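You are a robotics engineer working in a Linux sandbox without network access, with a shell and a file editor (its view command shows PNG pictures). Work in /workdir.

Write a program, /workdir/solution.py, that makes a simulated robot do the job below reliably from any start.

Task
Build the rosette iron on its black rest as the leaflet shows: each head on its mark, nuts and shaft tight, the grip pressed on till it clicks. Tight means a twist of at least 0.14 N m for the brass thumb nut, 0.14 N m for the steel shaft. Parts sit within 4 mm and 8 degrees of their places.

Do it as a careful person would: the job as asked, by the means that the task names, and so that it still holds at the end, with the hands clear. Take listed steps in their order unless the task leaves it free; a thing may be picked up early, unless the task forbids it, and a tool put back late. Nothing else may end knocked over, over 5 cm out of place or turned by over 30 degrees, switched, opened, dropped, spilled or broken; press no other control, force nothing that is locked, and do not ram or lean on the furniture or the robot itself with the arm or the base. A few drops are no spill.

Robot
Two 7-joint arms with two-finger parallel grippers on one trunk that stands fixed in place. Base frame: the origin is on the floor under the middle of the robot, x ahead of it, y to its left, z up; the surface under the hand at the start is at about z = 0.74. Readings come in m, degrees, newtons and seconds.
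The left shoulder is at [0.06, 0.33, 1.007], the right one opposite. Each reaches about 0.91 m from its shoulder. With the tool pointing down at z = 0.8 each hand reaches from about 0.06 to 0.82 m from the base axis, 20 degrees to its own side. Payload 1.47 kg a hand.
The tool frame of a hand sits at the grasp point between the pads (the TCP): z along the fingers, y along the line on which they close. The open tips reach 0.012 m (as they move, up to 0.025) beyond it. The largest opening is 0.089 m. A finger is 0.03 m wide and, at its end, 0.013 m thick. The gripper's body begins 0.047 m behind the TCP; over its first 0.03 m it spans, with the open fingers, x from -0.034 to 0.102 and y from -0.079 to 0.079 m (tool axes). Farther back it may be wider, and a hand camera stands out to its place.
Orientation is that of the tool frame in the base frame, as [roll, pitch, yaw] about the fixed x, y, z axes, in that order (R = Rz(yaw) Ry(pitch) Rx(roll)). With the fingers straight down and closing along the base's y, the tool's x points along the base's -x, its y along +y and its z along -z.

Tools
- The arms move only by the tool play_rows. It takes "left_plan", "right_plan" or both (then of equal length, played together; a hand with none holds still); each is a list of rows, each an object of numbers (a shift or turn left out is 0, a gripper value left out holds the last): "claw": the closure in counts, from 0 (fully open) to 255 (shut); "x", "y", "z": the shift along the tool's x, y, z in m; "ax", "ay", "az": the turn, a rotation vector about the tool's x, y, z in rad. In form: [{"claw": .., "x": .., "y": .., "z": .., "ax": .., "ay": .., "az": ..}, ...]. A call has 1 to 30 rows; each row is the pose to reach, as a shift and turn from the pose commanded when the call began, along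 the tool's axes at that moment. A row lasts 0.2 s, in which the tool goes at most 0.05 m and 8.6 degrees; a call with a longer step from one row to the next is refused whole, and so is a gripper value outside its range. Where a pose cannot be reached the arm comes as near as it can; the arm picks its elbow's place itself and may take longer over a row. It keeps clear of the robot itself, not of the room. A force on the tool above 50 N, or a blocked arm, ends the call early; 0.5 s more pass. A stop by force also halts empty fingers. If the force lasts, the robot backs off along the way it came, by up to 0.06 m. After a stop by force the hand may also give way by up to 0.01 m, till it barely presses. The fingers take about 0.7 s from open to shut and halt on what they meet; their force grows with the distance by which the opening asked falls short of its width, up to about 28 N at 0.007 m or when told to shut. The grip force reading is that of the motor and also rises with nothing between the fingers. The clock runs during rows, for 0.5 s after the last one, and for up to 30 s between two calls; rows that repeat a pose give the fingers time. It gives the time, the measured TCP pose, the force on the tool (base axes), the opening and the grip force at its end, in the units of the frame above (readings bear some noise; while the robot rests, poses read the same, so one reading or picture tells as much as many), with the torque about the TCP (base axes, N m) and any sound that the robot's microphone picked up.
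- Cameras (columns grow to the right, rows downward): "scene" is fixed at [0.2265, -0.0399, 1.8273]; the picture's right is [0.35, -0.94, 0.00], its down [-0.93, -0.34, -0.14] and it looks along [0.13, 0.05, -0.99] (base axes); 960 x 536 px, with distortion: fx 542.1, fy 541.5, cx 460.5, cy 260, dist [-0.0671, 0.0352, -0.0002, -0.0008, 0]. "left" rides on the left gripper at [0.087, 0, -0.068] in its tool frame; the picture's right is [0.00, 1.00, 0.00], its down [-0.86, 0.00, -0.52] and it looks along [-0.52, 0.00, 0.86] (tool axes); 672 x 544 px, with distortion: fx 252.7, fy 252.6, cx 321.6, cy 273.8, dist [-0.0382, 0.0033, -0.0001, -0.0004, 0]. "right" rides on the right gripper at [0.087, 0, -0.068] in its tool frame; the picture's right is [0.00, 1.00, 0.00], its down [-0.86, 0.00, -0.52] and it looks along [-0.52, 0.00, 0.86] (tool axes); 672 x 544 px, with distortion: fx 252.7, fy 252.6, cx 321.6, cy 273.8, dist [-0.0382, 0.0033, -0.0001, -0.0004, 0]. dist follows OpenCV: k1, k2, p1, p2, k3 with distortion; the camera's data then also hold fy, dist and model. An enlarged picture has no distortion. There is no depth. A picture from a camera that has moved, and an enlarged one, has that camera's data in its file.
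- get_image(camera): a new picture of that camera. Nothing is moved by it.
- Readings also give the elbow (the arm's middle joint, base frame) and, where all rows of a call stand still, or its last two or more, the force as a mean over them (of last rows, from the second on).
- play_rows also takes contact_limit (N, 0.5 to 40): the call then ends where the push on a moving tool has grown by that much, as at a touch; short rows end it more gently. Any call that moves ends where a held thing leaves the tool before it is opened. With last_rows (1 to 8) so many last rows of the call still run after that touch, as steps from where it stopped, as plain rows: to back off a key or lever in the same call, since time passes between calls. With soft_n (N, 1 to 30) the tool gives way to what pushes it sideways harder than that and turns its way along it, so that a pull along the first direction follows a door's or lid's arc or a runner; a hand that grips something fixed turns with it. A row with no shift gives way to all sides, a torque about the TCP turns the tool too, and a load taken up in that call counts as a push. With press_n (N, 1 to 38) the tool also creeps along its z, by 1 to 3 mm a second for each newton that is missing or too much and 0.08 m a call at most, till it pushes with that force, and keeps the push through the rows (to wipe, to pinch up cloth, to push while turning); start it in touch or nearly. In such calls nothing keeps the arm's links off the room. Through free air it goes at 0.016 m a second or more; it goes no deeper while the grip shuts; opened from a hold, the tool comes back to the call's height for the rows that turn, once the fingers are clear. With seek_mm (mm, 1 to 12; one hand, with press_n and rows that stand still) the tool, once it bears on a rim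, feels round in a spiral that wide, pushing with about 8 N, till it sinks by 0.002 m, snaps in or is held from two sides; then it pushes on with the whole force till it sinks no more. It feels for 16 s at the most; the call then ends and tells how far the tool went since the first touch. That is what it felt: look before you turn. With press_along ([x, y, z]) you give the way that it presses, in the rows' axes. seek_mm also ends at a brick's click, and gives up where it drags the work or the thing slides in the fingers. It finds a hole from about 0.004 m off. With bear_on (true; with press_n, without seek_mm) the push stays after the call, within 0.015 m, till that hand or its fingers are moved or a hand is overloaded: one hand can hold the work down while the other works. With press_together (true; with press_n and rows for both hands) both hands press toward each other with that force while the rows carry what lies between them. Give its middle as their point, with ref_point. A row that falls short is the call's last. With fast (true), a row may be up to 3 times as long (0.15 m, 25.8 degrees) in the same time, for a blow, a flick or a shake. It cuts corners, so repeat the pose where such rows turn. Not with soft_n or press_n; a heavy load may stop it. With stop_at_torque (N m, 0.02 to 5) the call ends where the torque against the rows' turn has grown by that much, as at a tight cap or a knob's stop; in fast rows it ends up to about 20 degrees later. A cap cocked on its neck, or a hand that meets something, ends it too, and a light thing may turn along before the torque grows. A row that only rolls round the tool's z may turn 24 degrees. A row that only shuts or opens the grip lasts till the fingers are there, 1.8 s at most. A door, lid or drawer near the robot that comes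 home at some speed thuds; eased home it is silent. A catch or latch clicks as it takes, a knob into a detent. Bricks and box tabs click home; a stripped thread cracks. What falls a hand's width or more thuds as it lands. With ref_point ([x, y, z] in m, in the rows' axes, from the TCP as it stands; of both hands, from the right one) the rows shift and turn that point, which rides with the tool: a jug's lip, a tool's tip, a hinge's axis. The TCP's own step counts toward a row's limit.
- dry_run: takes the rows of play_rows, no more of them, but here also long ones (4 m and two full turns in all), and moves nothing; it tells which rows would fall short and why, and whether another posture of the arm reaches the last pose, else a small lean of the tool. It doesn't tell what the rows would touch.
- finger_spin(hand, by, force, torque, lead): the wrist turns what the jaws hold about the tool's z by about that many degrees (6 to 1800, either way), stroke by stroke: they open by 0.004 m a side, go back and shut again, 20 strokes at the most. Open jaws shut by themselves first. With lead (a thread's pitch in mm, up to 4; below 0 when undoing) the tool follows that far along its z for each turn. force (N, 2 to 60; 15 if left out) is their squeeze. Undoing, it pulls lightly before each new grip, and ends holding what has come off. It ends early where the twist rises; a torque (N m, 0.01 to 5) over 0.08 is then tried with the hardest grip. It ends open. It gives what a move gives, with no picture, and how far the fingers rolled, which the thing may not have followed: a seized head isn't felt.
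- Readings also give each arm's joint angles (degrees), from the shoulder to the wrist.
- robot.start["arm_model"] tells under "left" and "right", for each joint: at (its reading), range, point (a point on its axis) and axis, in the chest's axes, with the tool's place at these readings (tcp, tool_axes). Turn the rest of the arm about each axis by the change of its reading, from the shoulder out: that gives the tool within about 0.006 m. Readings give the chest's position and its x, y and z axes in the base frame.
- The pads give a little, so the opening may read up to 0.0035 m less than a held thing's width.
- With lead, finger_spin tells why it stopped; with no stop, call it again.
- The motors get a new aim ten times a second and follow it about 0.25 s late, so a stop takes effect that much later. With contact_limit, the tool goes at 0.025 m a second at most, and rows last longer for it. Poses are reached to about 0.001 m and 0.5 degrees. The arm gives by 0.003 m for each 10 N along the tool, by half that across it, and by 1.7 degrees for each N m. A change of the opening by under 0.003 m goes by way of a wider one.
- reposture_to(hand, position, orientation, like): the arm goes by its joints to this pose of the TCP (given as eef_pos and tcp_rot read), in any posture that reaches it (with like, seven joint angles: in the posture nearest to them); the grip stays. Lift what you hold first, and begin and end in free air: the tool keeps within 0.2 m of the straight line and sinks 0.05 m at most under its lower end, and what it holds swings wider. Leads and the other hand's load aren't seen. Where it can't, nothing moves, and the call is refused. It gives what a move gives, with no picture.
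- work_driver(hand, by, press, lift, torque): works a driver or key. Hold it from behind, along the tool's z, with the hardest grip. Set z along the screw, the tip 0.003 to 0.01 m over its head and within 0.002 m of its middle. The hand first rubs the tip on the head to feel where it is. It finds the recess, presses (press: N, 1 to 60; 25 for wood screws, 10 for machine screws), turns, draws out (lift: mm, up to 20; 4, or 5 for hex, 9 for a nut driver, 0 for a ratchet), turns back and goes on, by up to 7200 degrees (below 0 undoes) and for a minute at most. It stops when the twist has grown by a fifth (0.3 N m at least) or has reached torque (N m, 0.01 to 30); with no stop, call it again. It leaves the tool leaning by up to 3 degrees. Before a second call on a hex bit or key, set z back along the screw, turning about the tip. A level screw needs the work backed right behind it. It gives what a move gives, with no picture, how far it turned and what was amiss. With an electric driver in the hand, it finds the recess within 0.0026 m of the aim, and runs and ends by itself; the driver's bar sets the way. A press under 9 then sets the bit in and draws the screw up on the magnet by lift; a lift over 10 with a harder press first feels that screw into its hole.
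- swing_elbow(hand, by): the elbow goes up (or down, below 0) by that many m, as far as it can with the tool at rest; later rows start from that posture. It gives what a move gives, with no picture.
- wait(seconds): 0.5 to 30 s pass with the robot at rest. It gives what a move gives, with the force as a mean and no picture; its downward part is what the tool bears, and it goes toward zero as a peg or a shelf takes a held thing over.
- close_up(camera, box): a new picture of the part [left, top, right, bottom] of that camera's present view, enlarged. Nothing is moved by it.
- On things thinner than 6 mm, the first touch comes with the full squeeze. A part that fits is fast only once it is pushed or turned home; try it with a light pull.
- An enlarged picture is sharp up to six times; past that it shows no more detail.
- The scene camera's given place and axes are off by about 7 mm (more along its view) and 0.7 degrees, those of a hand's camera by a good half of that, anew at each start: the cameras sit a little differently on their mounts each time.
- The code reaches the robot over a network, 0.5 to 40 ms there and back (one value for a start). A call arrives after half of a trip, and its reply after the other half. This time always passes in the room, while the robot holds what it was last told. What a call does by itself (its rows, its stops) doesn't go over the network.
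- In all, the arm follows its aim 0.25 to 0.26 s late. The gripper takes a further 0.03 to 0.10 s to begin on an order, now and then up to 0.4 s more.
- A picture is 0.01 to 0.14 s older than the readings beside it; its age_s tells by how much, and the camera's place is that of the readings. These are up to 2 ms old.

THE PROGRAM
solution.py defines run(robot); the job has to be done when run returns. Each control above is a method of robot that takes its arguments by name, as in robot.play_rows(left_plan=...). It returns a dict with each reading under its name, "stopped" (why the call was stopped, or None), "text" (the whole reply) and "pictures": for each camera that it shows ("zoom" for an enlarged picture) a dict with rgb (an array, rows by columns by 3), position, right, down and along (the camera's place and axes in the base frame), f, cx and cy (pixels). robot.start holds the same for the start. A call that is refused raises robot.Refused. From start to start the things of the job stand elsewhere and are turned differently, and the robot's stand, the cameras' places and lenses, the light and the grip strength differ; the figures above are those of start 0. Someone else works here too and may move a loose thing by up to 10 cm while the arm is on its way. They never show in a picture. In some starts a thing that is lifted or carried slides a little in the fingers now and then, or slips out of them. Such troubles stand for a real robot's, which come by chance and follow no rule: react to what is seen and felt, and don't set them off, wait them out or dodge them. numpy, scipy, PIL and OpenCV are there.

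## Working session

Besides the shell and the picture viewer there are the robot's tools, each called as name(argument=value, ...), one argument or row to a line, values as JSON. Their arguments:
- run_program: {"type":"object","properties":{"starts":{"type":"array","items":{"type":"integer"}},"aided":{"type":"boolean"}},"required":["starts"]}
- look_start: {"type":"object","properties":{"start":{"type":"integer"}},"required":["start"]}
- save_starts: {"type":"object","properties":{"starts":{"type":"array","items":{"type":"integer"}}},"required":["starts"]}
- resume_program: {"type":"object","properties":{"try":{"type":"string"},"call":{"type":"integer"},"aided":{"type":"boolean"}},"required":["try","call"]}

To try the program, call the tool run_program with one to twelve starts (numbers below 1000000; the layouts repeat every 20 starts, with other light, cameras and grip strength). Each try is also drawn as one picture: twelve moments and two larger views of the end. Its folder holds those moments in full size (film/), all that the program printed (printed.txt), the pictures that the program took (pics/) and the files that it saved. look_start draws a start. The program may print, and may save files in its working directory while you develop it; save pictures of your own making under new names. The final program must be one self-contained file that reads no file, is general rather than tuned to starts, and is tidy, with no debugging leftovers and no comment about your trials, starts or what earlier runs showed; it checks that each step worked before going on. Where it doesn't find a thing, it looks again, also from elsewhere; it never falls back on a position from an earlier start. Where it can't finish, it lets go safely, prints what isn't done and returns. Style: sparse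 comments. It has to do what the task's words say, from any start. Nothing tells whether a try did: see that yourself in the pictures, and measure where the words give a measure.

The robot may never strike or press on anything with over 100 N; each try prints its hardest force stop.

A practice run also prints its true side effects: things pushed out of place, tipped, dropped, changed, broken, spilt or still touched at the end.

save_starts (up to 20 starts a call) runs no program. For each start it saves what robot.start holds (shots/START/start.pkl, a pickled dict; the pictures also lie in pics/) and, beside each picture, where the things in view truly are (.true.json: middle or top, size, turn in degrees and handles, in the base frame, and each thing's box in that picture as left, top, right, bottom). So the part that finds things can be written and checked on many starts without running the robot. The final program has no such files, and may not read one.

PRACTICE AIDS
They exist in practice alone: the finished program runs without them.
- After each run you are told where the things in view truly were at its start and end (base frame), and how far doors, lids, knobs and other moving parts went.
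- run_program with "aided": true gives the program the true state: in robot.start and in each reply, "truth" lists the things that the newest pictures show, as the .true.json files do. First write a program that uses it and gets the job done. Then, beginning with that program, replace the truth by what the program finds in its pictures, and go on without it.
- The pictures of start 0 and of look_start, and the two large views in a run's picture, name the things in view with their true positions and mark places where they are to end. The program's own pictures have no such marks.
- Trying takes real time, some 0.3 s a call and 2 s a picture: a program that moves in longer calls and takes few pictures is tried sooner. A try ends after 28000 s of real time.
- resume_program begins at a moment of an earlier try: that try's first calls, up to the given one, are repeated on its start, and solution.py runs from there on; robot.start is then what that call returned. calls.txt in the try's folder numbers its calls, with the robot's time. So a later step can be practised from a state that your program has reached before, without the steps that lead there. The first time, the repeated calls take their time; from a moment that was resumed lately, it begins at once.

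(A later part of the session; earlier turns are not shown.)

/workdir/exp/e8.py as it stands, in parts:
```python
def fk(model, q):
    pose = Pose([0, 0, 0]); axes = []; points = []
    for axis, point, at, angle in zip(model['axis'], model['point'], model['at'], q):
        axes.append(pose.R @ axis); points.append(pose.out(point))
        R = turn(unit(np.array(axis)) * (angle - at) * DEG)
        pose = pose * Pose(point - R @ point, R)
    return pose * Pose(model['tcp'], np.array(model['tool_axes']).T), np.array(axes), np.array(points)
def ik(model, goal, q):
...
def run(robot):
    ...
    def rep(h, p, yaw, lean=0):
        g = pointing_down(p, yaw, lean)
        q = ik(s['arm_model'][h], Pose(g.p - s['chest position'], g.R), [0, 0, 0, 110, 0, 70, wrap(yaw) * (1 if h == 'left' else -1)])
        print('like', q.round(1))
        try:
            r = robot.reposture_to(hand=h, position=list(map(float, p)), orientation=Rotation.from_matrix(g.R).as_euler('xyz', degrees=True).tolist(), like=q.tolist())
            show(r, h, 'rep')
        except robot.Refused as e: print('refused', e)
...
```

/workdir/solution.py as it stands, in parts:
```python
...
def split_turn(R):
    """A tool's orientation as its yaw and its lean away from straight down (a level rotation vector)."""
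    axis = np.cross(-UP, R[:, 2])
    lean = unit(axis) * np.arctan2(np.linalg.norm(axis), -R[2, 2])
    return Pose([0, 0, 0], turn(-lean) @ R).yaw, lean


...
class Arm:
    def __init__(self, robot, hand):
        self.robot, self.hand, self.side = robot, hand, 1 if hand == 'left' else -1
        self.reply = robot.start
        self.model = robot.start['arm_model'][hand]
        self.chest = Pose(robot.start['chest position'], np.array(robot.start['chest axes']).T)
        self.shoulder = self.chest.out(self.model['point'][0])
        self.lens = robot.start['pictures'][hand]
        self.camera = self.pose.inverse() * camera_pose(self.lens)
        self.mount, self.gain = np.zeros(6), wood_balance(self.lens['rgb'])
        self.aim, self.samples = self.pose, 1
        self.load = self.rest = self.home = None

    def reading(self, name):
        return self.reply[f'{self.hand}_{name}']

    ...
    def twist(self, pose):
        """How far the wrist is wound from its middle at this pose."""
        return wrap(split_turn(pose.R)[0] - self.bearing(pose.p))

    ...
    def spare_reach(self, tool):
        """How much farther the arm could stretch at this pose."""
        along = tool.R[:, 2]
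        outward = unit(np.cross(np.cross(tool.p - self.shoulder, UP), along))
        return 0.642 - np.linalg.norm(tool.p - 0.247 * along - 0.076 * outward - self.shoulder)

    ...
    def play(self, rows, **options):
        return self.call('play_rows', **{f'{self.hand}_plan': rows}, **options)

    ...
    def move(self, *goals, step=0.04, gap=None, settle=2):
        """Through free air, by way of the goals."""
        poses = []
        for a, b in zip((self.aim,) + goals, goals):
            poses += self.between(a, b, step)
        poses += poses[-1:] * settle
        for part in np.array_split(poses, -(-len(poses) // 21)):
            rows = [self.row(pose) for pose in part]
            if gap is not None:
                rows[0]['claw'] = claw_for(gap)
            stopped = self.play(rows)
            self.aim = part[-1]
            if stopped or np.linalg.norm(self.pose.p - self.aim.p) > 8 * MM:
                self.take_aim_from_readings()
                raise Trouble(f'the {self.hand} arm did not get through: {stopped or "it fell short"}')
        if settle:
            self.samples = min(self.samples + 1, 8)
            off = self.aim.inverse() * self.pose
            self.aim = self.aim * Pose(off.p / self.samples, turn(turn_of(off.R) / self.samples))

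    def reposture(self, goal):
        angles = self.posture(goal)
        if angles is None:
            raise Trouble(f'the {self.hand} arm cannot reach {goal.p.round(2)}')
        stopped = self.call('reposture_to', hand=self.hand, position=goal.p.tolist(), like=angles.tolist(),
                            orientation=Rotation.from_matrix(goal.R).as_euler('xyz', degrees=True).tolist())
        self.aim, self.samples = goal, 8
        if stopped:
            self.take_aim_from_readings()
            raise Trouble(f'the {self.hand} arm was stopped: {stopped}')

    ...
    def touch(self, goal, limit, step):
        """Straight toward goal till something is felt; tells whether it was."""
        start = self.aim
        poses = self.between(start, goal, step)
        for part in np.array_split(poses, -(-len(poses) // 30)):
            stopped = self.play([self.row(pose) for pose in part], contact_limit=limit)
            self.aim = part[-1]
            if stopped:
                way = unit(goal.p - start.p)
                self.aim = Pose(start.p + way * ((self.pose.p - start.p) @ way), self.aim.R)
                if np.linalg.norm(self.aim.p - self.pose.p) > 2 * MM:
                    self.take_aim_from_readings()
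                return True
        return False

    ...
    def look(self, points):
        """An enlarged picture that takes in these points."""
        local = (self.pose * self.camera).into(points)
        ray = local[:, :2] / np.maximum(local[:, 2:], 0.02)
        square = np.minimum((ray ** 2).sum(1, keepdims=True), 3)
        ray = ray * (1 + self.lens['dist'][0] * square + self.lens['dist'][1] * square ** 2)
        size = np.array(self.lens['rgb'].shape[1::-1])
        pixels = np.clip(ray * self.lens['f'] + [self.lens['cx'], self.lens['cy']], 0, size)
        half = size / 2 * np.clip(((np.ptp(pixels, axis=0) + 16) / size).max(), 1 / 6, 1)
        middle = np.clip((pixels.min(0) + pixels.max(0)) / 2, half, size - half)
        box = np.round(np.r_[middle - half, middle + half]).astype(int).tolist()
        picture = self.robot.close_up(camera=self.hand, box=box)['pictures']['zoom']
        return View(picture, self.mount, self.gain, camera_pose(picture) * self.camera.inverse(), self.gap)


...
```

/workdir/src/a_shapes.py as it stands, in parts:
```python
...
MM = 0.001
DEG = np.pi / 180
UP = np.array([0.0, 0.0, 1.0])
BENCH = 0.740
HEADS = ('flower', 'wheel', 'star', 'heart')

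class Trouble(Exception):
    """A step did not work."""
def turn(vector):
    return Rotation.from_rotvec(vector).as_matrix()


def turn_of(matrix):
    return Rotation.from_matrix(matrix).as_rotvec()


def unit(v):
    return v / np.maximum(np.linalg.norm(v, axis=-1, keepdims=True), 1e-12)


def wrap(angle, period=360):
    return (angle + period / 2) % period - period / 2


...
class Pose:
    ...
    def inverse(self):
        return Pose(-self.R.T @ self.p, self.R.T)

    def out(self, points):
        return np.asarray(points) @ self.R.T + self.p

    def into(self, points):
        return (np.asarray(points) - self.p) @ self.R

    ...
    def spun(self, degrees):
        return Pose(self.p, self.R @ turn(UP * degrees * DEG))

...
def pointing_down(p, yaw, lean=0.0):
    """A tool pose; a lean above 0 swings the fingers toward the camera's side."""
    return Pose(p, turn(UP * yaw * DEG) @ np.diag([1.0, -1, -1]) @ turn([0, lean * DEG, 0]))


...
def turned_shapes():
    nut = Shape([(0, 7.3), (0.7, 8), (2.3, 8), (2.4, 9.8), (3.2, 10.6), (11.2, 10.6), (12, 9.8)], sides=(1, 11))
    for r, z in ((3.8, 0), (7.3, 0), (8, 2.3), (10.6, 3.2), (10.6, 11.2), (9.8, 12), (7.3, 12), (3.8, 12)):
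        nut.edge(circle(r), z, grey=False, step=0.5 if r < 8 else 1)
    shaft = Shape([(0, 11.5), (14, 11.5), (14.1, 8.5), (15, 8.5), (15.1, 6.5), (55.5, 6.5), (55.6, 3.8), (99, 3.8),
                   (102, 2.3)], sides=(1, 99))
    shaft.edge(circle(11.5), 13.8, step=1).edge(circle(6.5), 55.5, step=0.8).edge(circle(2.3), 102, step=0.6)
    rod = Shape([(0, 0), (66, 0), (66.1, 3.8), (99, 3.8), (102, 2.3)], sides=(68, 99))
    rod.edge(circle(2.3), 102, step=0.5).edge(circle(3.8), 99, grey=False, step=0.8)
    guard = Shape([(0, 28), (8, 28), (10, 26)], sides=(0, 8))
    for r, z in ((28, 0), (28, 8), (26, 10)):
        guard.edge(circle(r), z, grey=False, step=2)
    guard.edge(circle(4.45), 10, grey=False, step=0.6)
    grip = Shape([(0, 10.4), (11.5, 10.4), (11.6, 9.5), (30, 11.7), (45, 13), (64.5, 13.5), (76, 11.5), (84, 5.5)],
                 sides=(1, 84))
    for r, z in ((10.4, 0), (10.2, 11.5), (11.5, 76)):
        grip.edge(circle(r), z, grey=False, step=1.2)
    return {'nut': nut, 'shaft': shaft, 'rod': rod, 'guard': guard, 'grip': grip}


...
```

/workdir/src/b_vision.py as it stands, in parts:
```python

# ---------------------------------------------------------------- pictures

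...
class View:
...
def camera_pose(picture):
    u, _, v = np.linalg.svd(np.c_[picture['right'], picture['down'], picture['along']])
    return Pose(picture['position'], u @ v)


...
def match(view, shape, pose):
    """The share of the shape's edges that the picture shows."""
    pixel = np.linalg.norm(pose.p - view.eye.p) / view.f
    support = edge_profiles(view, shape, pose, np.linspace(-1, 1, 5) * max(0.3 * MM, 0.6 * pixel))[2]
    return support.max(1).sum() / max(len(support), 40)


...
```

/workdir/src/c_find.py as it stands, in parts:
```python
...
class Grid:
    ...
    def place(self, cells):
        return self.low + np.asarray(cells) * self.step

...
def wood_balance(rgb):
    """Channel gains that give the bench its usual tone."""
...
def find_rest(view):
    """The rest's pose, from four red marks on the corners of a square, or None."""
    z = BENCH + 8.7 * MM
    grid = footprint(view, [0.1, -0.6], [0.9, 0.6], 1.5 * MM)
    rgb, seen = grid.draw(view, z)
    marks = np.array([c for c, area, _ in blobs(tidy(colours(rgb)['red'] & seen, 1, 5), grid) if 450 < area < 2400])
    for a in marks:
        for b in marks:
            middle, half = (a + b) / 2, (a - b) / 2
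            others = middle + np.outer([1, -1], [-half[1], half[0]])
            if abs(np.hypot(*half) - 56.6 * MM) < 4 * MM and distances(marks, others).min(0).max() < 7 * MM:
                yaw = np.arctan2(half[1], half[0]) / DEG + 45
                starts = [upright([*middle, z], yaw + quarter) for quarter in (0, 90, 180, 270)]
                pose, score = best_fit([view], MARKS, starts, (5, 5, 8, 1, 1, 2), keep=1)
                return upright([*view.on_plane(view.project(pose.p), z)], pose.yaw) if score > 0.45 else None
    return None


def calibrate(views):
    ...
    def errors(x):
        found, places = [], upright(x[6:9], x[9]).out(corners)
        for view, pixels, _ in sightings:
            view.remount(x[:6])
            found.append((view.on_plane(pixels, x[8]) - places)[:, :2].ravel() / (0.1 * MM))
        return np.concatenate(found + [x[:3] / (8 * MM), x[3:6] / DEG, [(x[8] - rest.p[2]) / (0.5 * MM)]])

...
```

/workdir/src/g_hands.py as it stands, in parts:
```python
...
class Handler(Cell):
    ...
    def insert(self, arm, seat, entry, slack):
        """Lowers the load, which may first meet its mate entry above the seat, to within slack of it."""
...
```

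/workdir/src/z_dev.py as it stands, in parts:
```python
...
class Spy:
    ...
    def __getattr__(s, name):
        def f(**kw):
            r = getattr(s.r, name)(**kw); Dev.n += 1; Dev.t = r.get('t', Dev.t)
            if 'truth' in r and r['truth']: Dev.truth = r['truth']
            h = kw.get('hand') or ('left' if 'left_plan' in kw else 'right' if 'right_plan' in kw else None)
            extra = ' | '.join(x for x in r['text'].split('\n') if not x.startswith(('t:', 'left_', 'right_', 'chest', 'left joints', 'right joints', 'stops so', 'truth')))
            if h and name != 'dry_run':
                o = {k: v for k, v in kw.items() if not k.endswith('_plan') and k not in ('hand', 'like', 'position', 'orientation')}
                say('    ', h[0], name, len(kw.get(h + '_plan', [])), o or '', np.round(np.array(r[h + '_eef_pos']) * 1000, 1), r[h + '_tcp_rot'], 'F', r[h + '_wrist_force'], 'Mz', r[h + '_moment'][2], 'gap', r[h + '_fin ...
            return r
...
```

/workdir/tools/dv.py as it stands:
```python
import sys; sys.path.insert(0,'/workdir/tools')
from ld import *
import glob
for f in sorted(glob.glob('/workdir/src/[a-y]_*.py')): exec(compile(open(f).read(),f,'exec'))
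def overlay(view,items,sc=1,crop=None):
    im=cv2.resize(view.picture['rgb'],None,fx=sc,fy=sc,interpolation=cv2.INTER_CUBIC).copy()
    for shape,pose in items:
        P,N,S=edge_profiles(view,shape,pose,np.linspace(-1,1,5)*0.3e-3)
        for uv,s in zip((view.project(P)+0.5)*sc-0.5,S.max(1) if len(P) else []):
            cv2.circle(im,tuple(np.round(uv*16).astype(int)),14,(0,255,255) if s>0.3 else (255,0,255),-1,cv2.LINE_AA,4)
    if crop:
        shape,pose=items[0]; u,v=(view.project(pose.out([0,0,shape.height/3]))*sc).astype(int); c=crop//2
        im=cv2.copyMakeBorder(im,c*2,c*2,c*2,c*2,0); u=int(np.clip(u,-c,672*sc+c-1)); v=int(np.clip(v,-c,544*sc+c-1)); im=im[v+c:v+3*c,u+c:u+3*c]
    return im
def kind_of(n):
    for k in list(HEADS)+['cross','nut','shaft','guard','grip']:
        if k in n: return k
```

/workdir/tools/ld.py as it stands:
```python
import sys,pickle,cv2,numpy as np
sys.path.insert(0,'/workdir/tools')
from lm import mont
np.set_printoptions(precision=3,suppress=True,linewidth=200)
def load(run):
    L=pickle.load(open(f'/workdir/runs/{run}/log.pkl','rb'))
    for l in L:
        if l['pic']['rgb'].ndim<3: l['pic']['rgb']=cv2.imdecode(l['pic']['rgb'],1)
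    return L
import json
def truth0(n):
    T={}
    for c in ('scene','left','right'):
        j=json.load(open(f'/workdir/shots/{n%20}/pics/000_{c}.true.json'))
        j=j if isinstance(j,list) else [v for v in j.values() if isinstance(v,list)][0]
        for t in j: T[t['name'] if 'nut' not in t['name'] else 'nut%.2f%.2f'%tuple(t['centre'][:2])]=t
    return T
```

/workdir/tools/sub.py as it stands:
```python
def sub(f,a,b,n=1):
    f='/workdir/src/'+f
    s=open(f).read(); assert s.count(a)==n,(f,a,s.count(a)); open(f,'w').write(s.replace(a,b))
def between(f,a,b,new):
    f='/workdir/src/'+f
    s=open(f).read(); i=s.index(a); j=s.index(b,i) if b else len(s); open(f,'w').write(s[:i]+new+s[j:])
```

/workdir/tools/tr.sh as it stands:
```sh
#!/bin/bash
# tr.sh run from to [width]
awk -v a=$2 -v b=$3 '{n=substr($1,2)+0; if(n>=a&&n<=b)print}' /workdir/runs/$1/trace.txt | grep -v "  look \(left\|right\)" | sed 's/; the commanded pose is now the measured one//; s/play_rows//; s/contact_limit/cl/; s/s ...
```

```bash
cd /workdir; python3 - <<'E'
import sys; sys.path.insert(0,'tools')
from sub import *
sub('a_shapes.py',"((3.8, 0), (7.3, 0), (8, 2.3), (10.6, 3.2), (10.6, 11.2), (9.8, 12), (7.3, 12), (3.8, 12))","((3.75, 0), (7.2, 0), (8, 2.3), (10.6, 3.2), (10.6, 11.2), (9.8, 12), (7.2, 12), (3.75, 12))")
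sub('a_shapes.py',"BENCH = 0.740\n","BENCH, POCKETS = 0.740, 0.7489\n")
sub('c_find.py',"    z = BENCH + 8.7 * MM\n","    z = POCKETS\n")
sub('c_find.py',"[(x[8] - rest.p[2]) / (0.5 * MM)]","[(x[8] - POCKETS) / (0.1 * MM)]")
E
cat > src/d_arm.py <<'E'


# ---------------------------------------------------------------- the arms

GIVE = 0.3 * MM  # along the tool, for each newton


def split_turn(R):
    """A tool's orientation as its yaw and its lean away from straight down (a level rotation vector)."""
    axis = np.cross(-UP, R[:, 2])
    lean = unit(axis) * np.arctan2(np.linalg.norm(axis), -R[2, 2])
    return Pose([0, 0, 0], turn(-lean) @ R).yaw, lean


def join_turn(yaw, lean):
    return turn(lean) @ pointing_down(UP, yaw).R


def claw_for(gap):
    return int(np.clip(round((1 - gap / 0.0888) * 255), 0, 255))


class Arm:
    def __init__(self, robot, hand):
        self.robot, self.hand, self.side = robot, hand, 1 if hand == 'left' else -1
        self.reply = robot.start
        self.model = robot.start['arm_model'][hand]
        self.chest = Pose(robot.start['chest position'], np.array(robot.start['chest axes']).T)
        self.shoulder = self.chest.out(self.model['point'][0])
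        self.lens = robot.start['pictures'][hand]
        self.camera = self.pose.inverse() * camera_pose(self.lens)
        self.mount, self.gain = np.zeros(6), wood_balance(self.lens['rgb'])
        self.aim, self.samples = self.pose, 1
        self.wall = np.inf
        self.load = self.rest = self.home = None

    def reading(self, name):
        return self.reply[f'{self.hand}_{name}']

    @property
    def pose(self):
        return Pose(self.reading('eef_pos'), Rotation.from_euler('xyz', self.reading('tcp_rot'), degrees=True).as_matrix())

    @property
    def gap(self):
        return self.reading('finger_gap')

    def bearing(self, p):
        return np.arctan2(p[1] - self.shoulder[1], p[0] - self.shoulder[0]) / DEG

    def twist(self, pose):
        """How far the wrist is wound from its middle at this pose."""
        return wrap(split_turn(pose.R)[0] - self.bearing(pose.p))

    def forward(self, angles):
        """The tool's pose, and each joint's axis and place."""
        pose, axes, points = self.chest, [], []
        turns = turn(unit(np.array(self.model['axis'])) * (np.subtract(angles, self.model['at']) * DEG)[:, None])
        for axis, point, R in zip(self.model['axis'], self.model['point'], turns):
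            axes.append(pose.R @ axis)
            points.append(pose.out(point))
            pose = pose * Pose(point - R @ point, R)
        return pose * Pose(self.model['tcp'], np.array(self.model['tool_axes']).T), np.array(axes), np.array(points)

    def solve(self, angles, goal, free=1):
        """The nearest joint angles that reach goal, or None."""
        for _ in range(25):
            pose, axes, points = self.forward(angles)
            error = np.r_[goal.p - pose.p, turn_of(goal.R @ pose.R.T)]
            if np.linalg.norm(error) < 2 * MM:
                return angles
            slopes = np.c_[np.cross(axes, pose.p - points), axes].T * free
            step = slopes.T @ np.linalg.solve(slopes @ slopes.T + 1e-4 * np.eye(6), error) / DEG
            angles = angles + step / max(1, np.abs(step).max() / 20)
        return None

    def strain(self, angles, margin):
        """Above 0 where a joint is near its end or the elbow near the wall."""
        if angles is None:
            return np.inf
        low, high = np.array(self.model['range'], float).T
        low[3] = 22
        _, axes, points = self.forward(angles)
        elbow = points[3, 1] + 0.125 * abs(axes[3, 1])
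        return max((low - angles).max(), (angles - high).max(), (elbow - self.wall + 0.02) / (3 * MM)) + margin

    def posture(self, goal):
        """Easy joint angles that reach goal, or None."""
        for swing in (0, 25, -25, 50, -50):
            angles = np.array([-self.side * self.bearing(goal.p), 15, swing, 100, 0, 65, self.side * self.twist(goal)])
            angles = self.solve(angles, goal, [1, 1, 0, 1, 1, 1, 1])
            if self.strain(angles, 5) < 0:
                return angles
        return None

    def follows(self, poses):
        """Whether the arm gets along these poses from its present posture."""
        angles = np.array(self.reading('joint angles'))
        allowed = max(self.strain(angles, 2) + 0.5, 0)
        for pose in poses:
            angles = self.solve(angles, pose)
            if self.strain(angles, 2) > allowed:
                return False
        return self.strain(angles, 3) < 0 and abs(angles[2]) < 75

    def spare_reach(self, tool):
        """How much farther the arm could stretch at this pose."""
        along = tool.R[:, 2]
        outward = unit(np.cross(np.cross(tool.p - self.shoulder, UP), along))
        return 0.642 - np.linalg.norm(tool.p - 0.247 * along - 0.076 * outward - self.shoulder)

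    def call(self, name, **arguments):
        self.reply = getattr(self.robot, name)(**arguments)
        return self.reply['stopped']

    def play(self, rows, **options):
        return self.call('play_rows', **{f'{self.hand}_plan': rows}, **options)

    def take_aim_from_readings(self):
        self.aim, self.samples = self.pose, 1

    def refine_aim(self):
        self.samples = min(self.samples + 1, 6)
        off = self.aim.inverse() * self.pose
        self.aim = self.aim * Pose(off.p / self.samples, turn(turn_of(off.R) / self.samples))

    def row(self, pose):
        step = self.aim.inverse() * pose
        return dict(zip(('x', 'y', 'z', 'ax', 'ay', 'az'), np.r_[step.p, turn_of(step.R)].tolist()))

    def path(self, goals, step=0.04):
        """Poses from the present aim by way of the goals, turning the way that the wrist can."""
        poses = []
        for a, b in zip([self.aim, *goals], goals):
            (_, lean_a), (_, lean_b) = split_turn(a.R), split_turn(b.R)
            yaw_a, yaw_b = (self.bearing(pose.p) + self.twist(pose) for pose in (a, b))
            swing = np.hypot(yaw_b - yaw_a, np.linalg.norm(lean_b - lean_a) / DEG)
            count = int(np.ceil(max(np.linalg.norm(b.p - a.p) / step, swing / 8.2, 1e-6)))
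            poses += [Pose(a.p + s * (b.p - a.p), join_turn(yaw_a + s * (yaw_b - yaw_a), lean_a + s * (lean_b - lean_a)))
                      for s in np.arange(1, count + 1) / count]
        return poses

    def move(self, *goals, step=0.04, gap=None, settle=2):
        """Through free air, by way of the goals."""
        poses = self.path(goals, step) + [goals[-1]] * settle
        for part in np.array_split(poses, -(-len(poses) // 21)):
            rows = [self.row(pose) for pose in part]
            if gap is not None:
                rows[0]['claw'] = claw_for(gap)
            stopped = self.play(rows)
            self.aim = part[-1]
            if stopped or np.linalg.norm(self.pose.p - self.aim.p) > 0.025:
                self.take_aim_from_readings()
                raise Trouble(f'the {self.hand} arm did not get through: {stopped or "it fell short"}')
        if settle and np.linalg.norm(self.pose.p - self.aim.p) > 2.5 * MM:
            self.take_aim_from_readings()
            self.move(goals[-1], goals[-1], step=step, settle=0)
        if np.linalg.norm(self.pose.p - self.aim.p) > 6 * MM:
            self.take_aim_from_readings()
            raise Trouble(f'the {self.hand} arm fell short')
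        if settle:
            self.refine_aim()

    def reposture(self, goal):
        angles = self.posture(goal)
        if angles is None:
            raise Trouble(f'the {self.hand} arm cannot reach {goal.p.round(2)}')
        stopped = self.call('reposture_to', hand=self.hand, position=goal.p.tolist(), like=angles.tolist(),
                            orientation=Rotation.from_matrix(goal.R).as_euler('xyz', degrees=True).tolist())
        self.aim, self.samples = goal, 6
        if stopped:
            self.take_aim_from_readings()
            raise Trouble(f'the {self.hand} arm was stopped: {stopped}')

    def touch(self, goal, limit, step):
        """Straight toward goal till something is felt; tells whether it was."""
        start, poses = self.aim, self.path([goal], step)
        for part in np.array_split(poses, -(-len(poses) // 30)):
            stopped = self.play([self.row(pose) for pose in part], contact_limit=limit)
            self.aim = part[-1]
            if stopped:
                way = unit(goal.p - start.p)
                self.aim = Pose(start.p + way * ((self.pose.p - start.p) @ way), self.aim.R)
                if np.linalg.norm(self.aim.p - self.pose.p) > 2 * MM:
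                    self.take_aim_from_readings()
                return True
        return False

    def press(self, force, rows=3, **options):
        stopped = self.play([{}] * rows, press_n=force, **options)
        self.take_aim_from_readings()
        if not stopped:
            self.aim = self.aim * Pose([0, 0, GIVE * force])
        return stopped

    def roll(self, degrees, step, first, start=None, sink=0.0, **options):
        """Turns clockwise about the tool's axis, after the rows in first and from the pose start."""
        start, count = start or self.aim, int(np.ceil(abs(degrees) / step))
        shift = (self.aim.inverse() * start).p
        rows = [dict(zip(('x', 'y', 'z', 'az'), [*(shift + share * sink * UP).tolist(), share * degrees * DEG]))
                for share in np.arange(count + 1) / count]
        stopped = self.play(first + rows + rows[-1:], **options)
        self.aim = (self.aim * Pose(shift + sink * UP)).spun(degrees)
        if stopped:
            self.take_aim_from_readings()
        return stopped

    def grip(self, gap=0.0):
        self.play([{'claw': claw_for(gap)}])

    def look(self, points):
        """An enlarged picture that takes in these points."""
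        local = (self.pose * self.camera).into(points)
        ray = local[:, :2] / np.maximum(local[:, 2:], 0.02)
        square = np.minimum((ray ** 2).sum(1, keepdims=True), 3)
        ray = ray * (1 + self.lens['dist'][0] * square + self.lens['dist'][1] * square ** 2)
        size = np.array(self.lens['rgb'].shape[1::-1])
        pixels = np.clip(ray * self.lens['f'] + [self.lens['cx'], self.lens['cy']], 0, size)
        half = size / 2 * np.clip(((np.ptp(pixels, axis=0) + 16) / size).max(), 1 / 6, 1)
        middle = np.clip((pixels.min(0) + pixels.max(0)) / 2, half, size - half)
        box = np.round(np.r_[middle - half, middle + half]).astype(int).tolist()
        picture = self.robot.close_up(camera=self.hand, box=box)['pictures']['zoom']
        return View(picture, self.mount, self.gain, camera_pose(picture) * self.camera.inverse(), self.gap)
E
grep -h -i "left the\|leaves\|slip\|lost" runs/01*/trace.txt | cut -c1-420 | head -8; grep -h "heard" runs/01*/trace.txt | sed 's/.*heard/heard/' | cut -c1-80 | sort | uniq -c
python3 - <<'E'
import sys,re; sys.path.insert(0,'/workdir/tools')
from dv import *
import pickle
class R: pass
for run in ('013_start34','013_start26','013_start33'):
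    r=R(); r.start=pickle.load(open(f'/workdir/shots/{int(run[9:])%20}/start.pkl','rb'))
    arms={h[0]:Arm(r,h) for h in ('left','right')}; last={}; errs=[]
    for l in open(f'/workdir/runs/{run}/trace.txt'):
        m=re.match(r'\[(\d+) \d+\]\s+([lr]) (\w+) (\d+) .*?\[\s*([-\d. ]+)\] \[([-\d., ]+)\] F.* q \[([-\d, ]+)\]',l)
        if not m: continue
        a=arms[m[2]]; p=Pose(np.array(m[5].split(),float)*MM,Rotation.from_euler('xyz',eval(m[6]),degrees=True).as_matrix()); q=np.array(eval(m[7]),float)
        if m[2] in last and m[3]=='play_rows' and int(m[4])>5:
            a.aim,x=last[m[2]]
            for pp in a.path([p]):
                if x is not None: x=a.solve(x,pp)
            if x is not None: errs.append(np.abs(x-q).max())
        last[m[2]]=(p,q)
    print(run,len(errs),np.percentile(errs,[50,75,90,98]))
E
```

```text
[227 411]      l play_rows 10  [463.5 -41.8 874.6] [-179.5, -0.1, -74.5] F [1.4, 0.3, 0.2] Mz 0.03 gap 0.0001 q [46, 20, -4, 107, 1, 53, -33] stopped in row 7 (left hand): the held thing left the tool; the commanded pose is now the measured one
[227 411] TROUBLE the left arm did not get through: stopped in row 7 (left hand): the held thing left the tool; the commanded pose is now the measured one
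[236 429]      r play_rows 18  [ 586.7 -273.4  886.6] [-179.9, 0.0, -60.2] F [-1.2, 1.7, -0.1] Mz 0.02 gap 0.0 q [0, 16, 6, 110, -2, 54, 68] stopped in row 7 (right hand): the held thing left the tool; the commanded pose is now the measured one
[236 429] TROUBLE the right arm did not get through: stopped in row 7 (right hand): the held thing left the tool; the commanded pose is now the measured one
[294 527]      r play_rows 9  [502.5 -83.4 874.4] [179.7, -0.1, -59.3] F [0.0, 1.8, 0.3] Mz 0.01 gap 0.0002 q [32, 13, -3, 116, 1, 51, 88] stopped in row 7 (right hand): the held thing left the tool; the commanded pose is now the measured one
[294 527] TROUBLE the right arm did not get through: stopped in row 7 (right hand): the held thing left the tool; the commanded pose is now the measured one
[184 370]      r play_rows 21  [ 644.  -343.8  917.4] [-179.7, -0.2, -16.2] F [0.3, 1.6, 1.5] Mz 0.01 gap 0.0 q [-4, 24, 3, 94, -1, 62, 15] hardest press of base, trunk or arm so far: 75 N | stopped in row 8 (right hand): the held thing left the tool; the commanded pose is now the measured one
[184 370] TROUBLE the right arm did not get through: stopped in row 8 (right hand): the held thing left the tool; the commanded pose is now the measured one
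      1 heard: snap
      1 heard: thud | hardest press of base, trunk or arm so far: 75 N | stopped in row 
013_start34 341 [0.85  1.554 2.416 3.654]
013_start26 375 [1.046 1.965 2.701 4.206]
013_start33 323 [1.001 1.985 2.878 4.442]
```

```bash
cd /workdir; for r in runs/*/trace.txt; do grep -l snap $r; done; n=$(grep -h snap runs/013_start34/trace.txt runs/013_start29/trace.txt | head -1 | sed 's/\[\([0-9]*\) .*/\1/'); for r in 013_start34 013_start29; do grep -q snap runs/$r/trace.txt && tools/tr.sh $r $((n-22)) $((n+6)) 200; done
```

```text
runs/013_start29/trace.txt
[528 1166] r 4 [500.6 89.8 938.8] [-179.9, -0.5, 14.7] F [-0.4, -0.3, 0.4] Mz -0.01 gap 0.0531 q [47, 28, -4, 84, 2, 68, 28] 
[529 1172] r 27 {'cl': 3} [501. 89.2 886.6] [-179.9, -0.6, 14.7] F [0.2, -0.1, -0.1] Mz 0.01 gap 0.0531 q [46, 30, -4, 89, 2, 60, 28] 
[529 1172] inserted off [ 0. -1.4 -4.1] yaw -0.1 tilt 0.1
[530 1173] r 1 [501. 89.1 886.5] [-179.9, -0.6, 14.7] F [-0.4, 0.3, 0.2] Mz 0.0 gap 0.0676 q [46, 30, -4, 89, 2, 60, 28] 
[531 1174] r 4 [500.3 88.3 920.8] [-179.9, -0.6, 14.7] F [0.8, 0.1, -0.4] Mz -0.01 gap 0.0676 q [46, 28, -3, 86, 2, 65, 28] 
[531 1174] DONE the guard cpu 126
[531 1174] STEP the grip
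[532 1178] r 16 [ 422.8 -394.3 1039.9] [-180.0, 0.2, 0.0] F [-0.1, -0.3, 0.8] Mz -0.01 gap 0.0676 q [23, -24, -27, 126, -11, 77, 0] 
[533 1180] l reposture_to 0 [ 419.6 427.6 1040.4] [180.0, -0.1, 0.2] F [-0.1, -0.1, 0.0] Mz 0.02 gap 0.029 q [-13, -21, -2, 126, -1, 75, -14] 
[534 1181] l 2 [ 419.5 427.7 1040.7] [180.0, -0.2, 0.2] F [-0.1, -0.1, -0.2] Mz 0.0 gap 0.029 q [-13, -21, -2, 126, -1, 75, -14] 
[535 1184] l 10 [598.4 198.9 988.2] [179.9, 0.0, -29.9] F [0.0, 0.5, 0.4] Mz 0.0 gap 0.029 q [3, 16, 12, 94, -4, 71, -14] 
[536 1184] stock grip 0.633 0.177 1.31, nut 0.618 -0.440 3.49
[537 1186] l 7 [632.8 178.3 859.9] [179.9, 0.0, -29.9] F [-0.4, -0.1, 0.3] Mz 0.02 gap 0.0486 q [4, 30, 14, 95, -8, 56, -10] 
[538 1186] measure grip [632.9 176.9 740.7] yaw -0.0 tilt 0.0 score 0.37 ERR [-0.1 0.9 0.7] tyaw 0.0 ttilt 0
[539 1188] l 2 [633. 178.2 857.9] [179.9, 0.0, -29.9] F [0.4, 0.4, -0.7] Mz 0.02 gap 0.0486 q [4, 30, 14, 95, -8, 56, -10] 
[540 1191] l 14 {'cl': 4} [631.9 176.9 804. ] [179.9, 0.0, -29.9] F [0.1, 0.3, 0.2] Mz 0.02 gap 0.0486 q [4, 35, 12, 97, -9, 49, -9] 
[541 1192] l 1 [631.8 177. 803.8] [179.9, 0.0, -29.9] F [-1.0, 0.0, 0.2] Mz -0.05 gap 0.0259 q [4, 35, 12, 97, -9, 49, -9] 
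[542 1195] l 12 [ 504.8 93.8 1011.4] [179.8, 0.1, -45.0] F [-0.5, 0.4, -0.3] Mz 0.01 gap 0.0259 q [8, 6, 21, 103, -2, 72, -16] 
[543 1195] prior [ 1. 0. 63.1] yaw -29.9 tilt 180.0
[543 1195] hold grip [ 2.3 0.7 63.2] yaw -29.9 tilt 178.9 score 0.36 ERR [-0.7 0.1 -0. ] tyaw -0.0 ttilt 0
[543 1195] insert at [499.2 90. 878.4] yaw -15.0 tilt 0.0
[544 1196] l 3 [500.3 93. 982.3] [179.7, 1.1, -45.0] F [0.2, -0.8, 0.6] Mz -0.02 gap 0.0259 q [9, 6, 21, 107, -2, 68, -15] 
[545 1197] l 22 {'cl': 3} [499.8 91.8 982. ] [179.7, 1.1, -45.0] F [0.3, 0.7, -0.7] Mz 0.0 gap 0.0259 q [9, 7, 21, 107, -2, 68, -15] stop 3 : TOUCH got
[546 1198] l 2 [498.2 90.4 981. ] [179.7, 1.1, -45.0] F [-0.1, 0.0, 0.2] Mz 0.01 gap 0.0259 q [9, 6, 21, 107, -2, 68, -14] 
[547 1200] l 22 {'cl': 3} [498.7 90.5 978.4] [179.9, 0.8, -45.0] F [0.5, 0.3, -0.3] Mz 0.0 gap 0.0259 q [9, 6, 21, 108, -3, 67, -14] stop 4 : TOUCH got
[548 1201] l 2 [498.2 92.2 982.7] [179.9, 0.8, -45.0] F [1.0, -0.3, -1.0] Mz -0.01 gap 0.0259 q [9, 6, 21, 108, -2, 68, -15] 
[549 1205] l 22 {'cl': 3} [497.7 90.8 949.3] [-179.9, 0.7, -45.0] F [2.1, -0.4, -0.8] Mz 0.04 gap 0.0259 q [9, 7, 21, 112, -3, 62, -14] stop 19 : TOUCH got
[549 1205] inserted off [-0.6 -0.9 7.7] yaw -0.1 tilt 0.5
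[550 1207] l 8 {'press_n': 10} [498.6 90.9 939. ] [179.9, 0.7, -45.0] F [-1.6, 2.3, 10.9] Mz -0.02 gap 0.0259 q [9, 8, 21, 112, -3, 61, -14] heard: snap
[551 1209] l 8 {'press_n': 18} [498.7 90.8 939. ] [179.9, 0.7, -45.0] F [-5.6, 4.5, 17.8] Mz 0.0 gap 0.0259 q [9, 8, 21, 112, -3, 61, -14] 
[552 1211] l 8 {'press_n': 26} [499.7 89.8 930.2] [-180.0, 0.3, -45.0] F [-3.3, 2.7, 23.2] Mz -0.01 gap 0.0257 q [9, 9, 21, 113, -4, 59, -14] 
[553 1213] l 8 {'press_n': 36} [500.4 89.3 912. ] [179.9, 0.3, -45.1] F [-6.3, 4.1, 36.4] Mz 0.0 gap 0.0251 q [9, 10, 20, 114, -4, 56, -13] 
[554 1215] l 1 [500.6 89.3 912.4] [179.8, 0.2, -45.1] F [-1.8, 1.7, 2.7] Mz -0.05 gap 0.0385 q [9, 10, 20, 115, -4, 56, -13] 
[555 1216] l 5 [496.9 89.8 961.8] [179.8, 1.2, -45.1] F [0.2, -0.2, -0.3] Mz 0.01 gap 0.0385 q [9, 7, 21, 110, -3, 65, -14] 
[555 1216] TROUBLE the left arm did not get through: it fell short
[556 1219] l 11 [ 419.8 430. 1035.8] [180.0, 0.0, -0.1] F [0.1, 0.1, -0.6] Mz -0.03 gap 0.0385 q [-12, -20, -3, 126, -1, 74, -15] 
```

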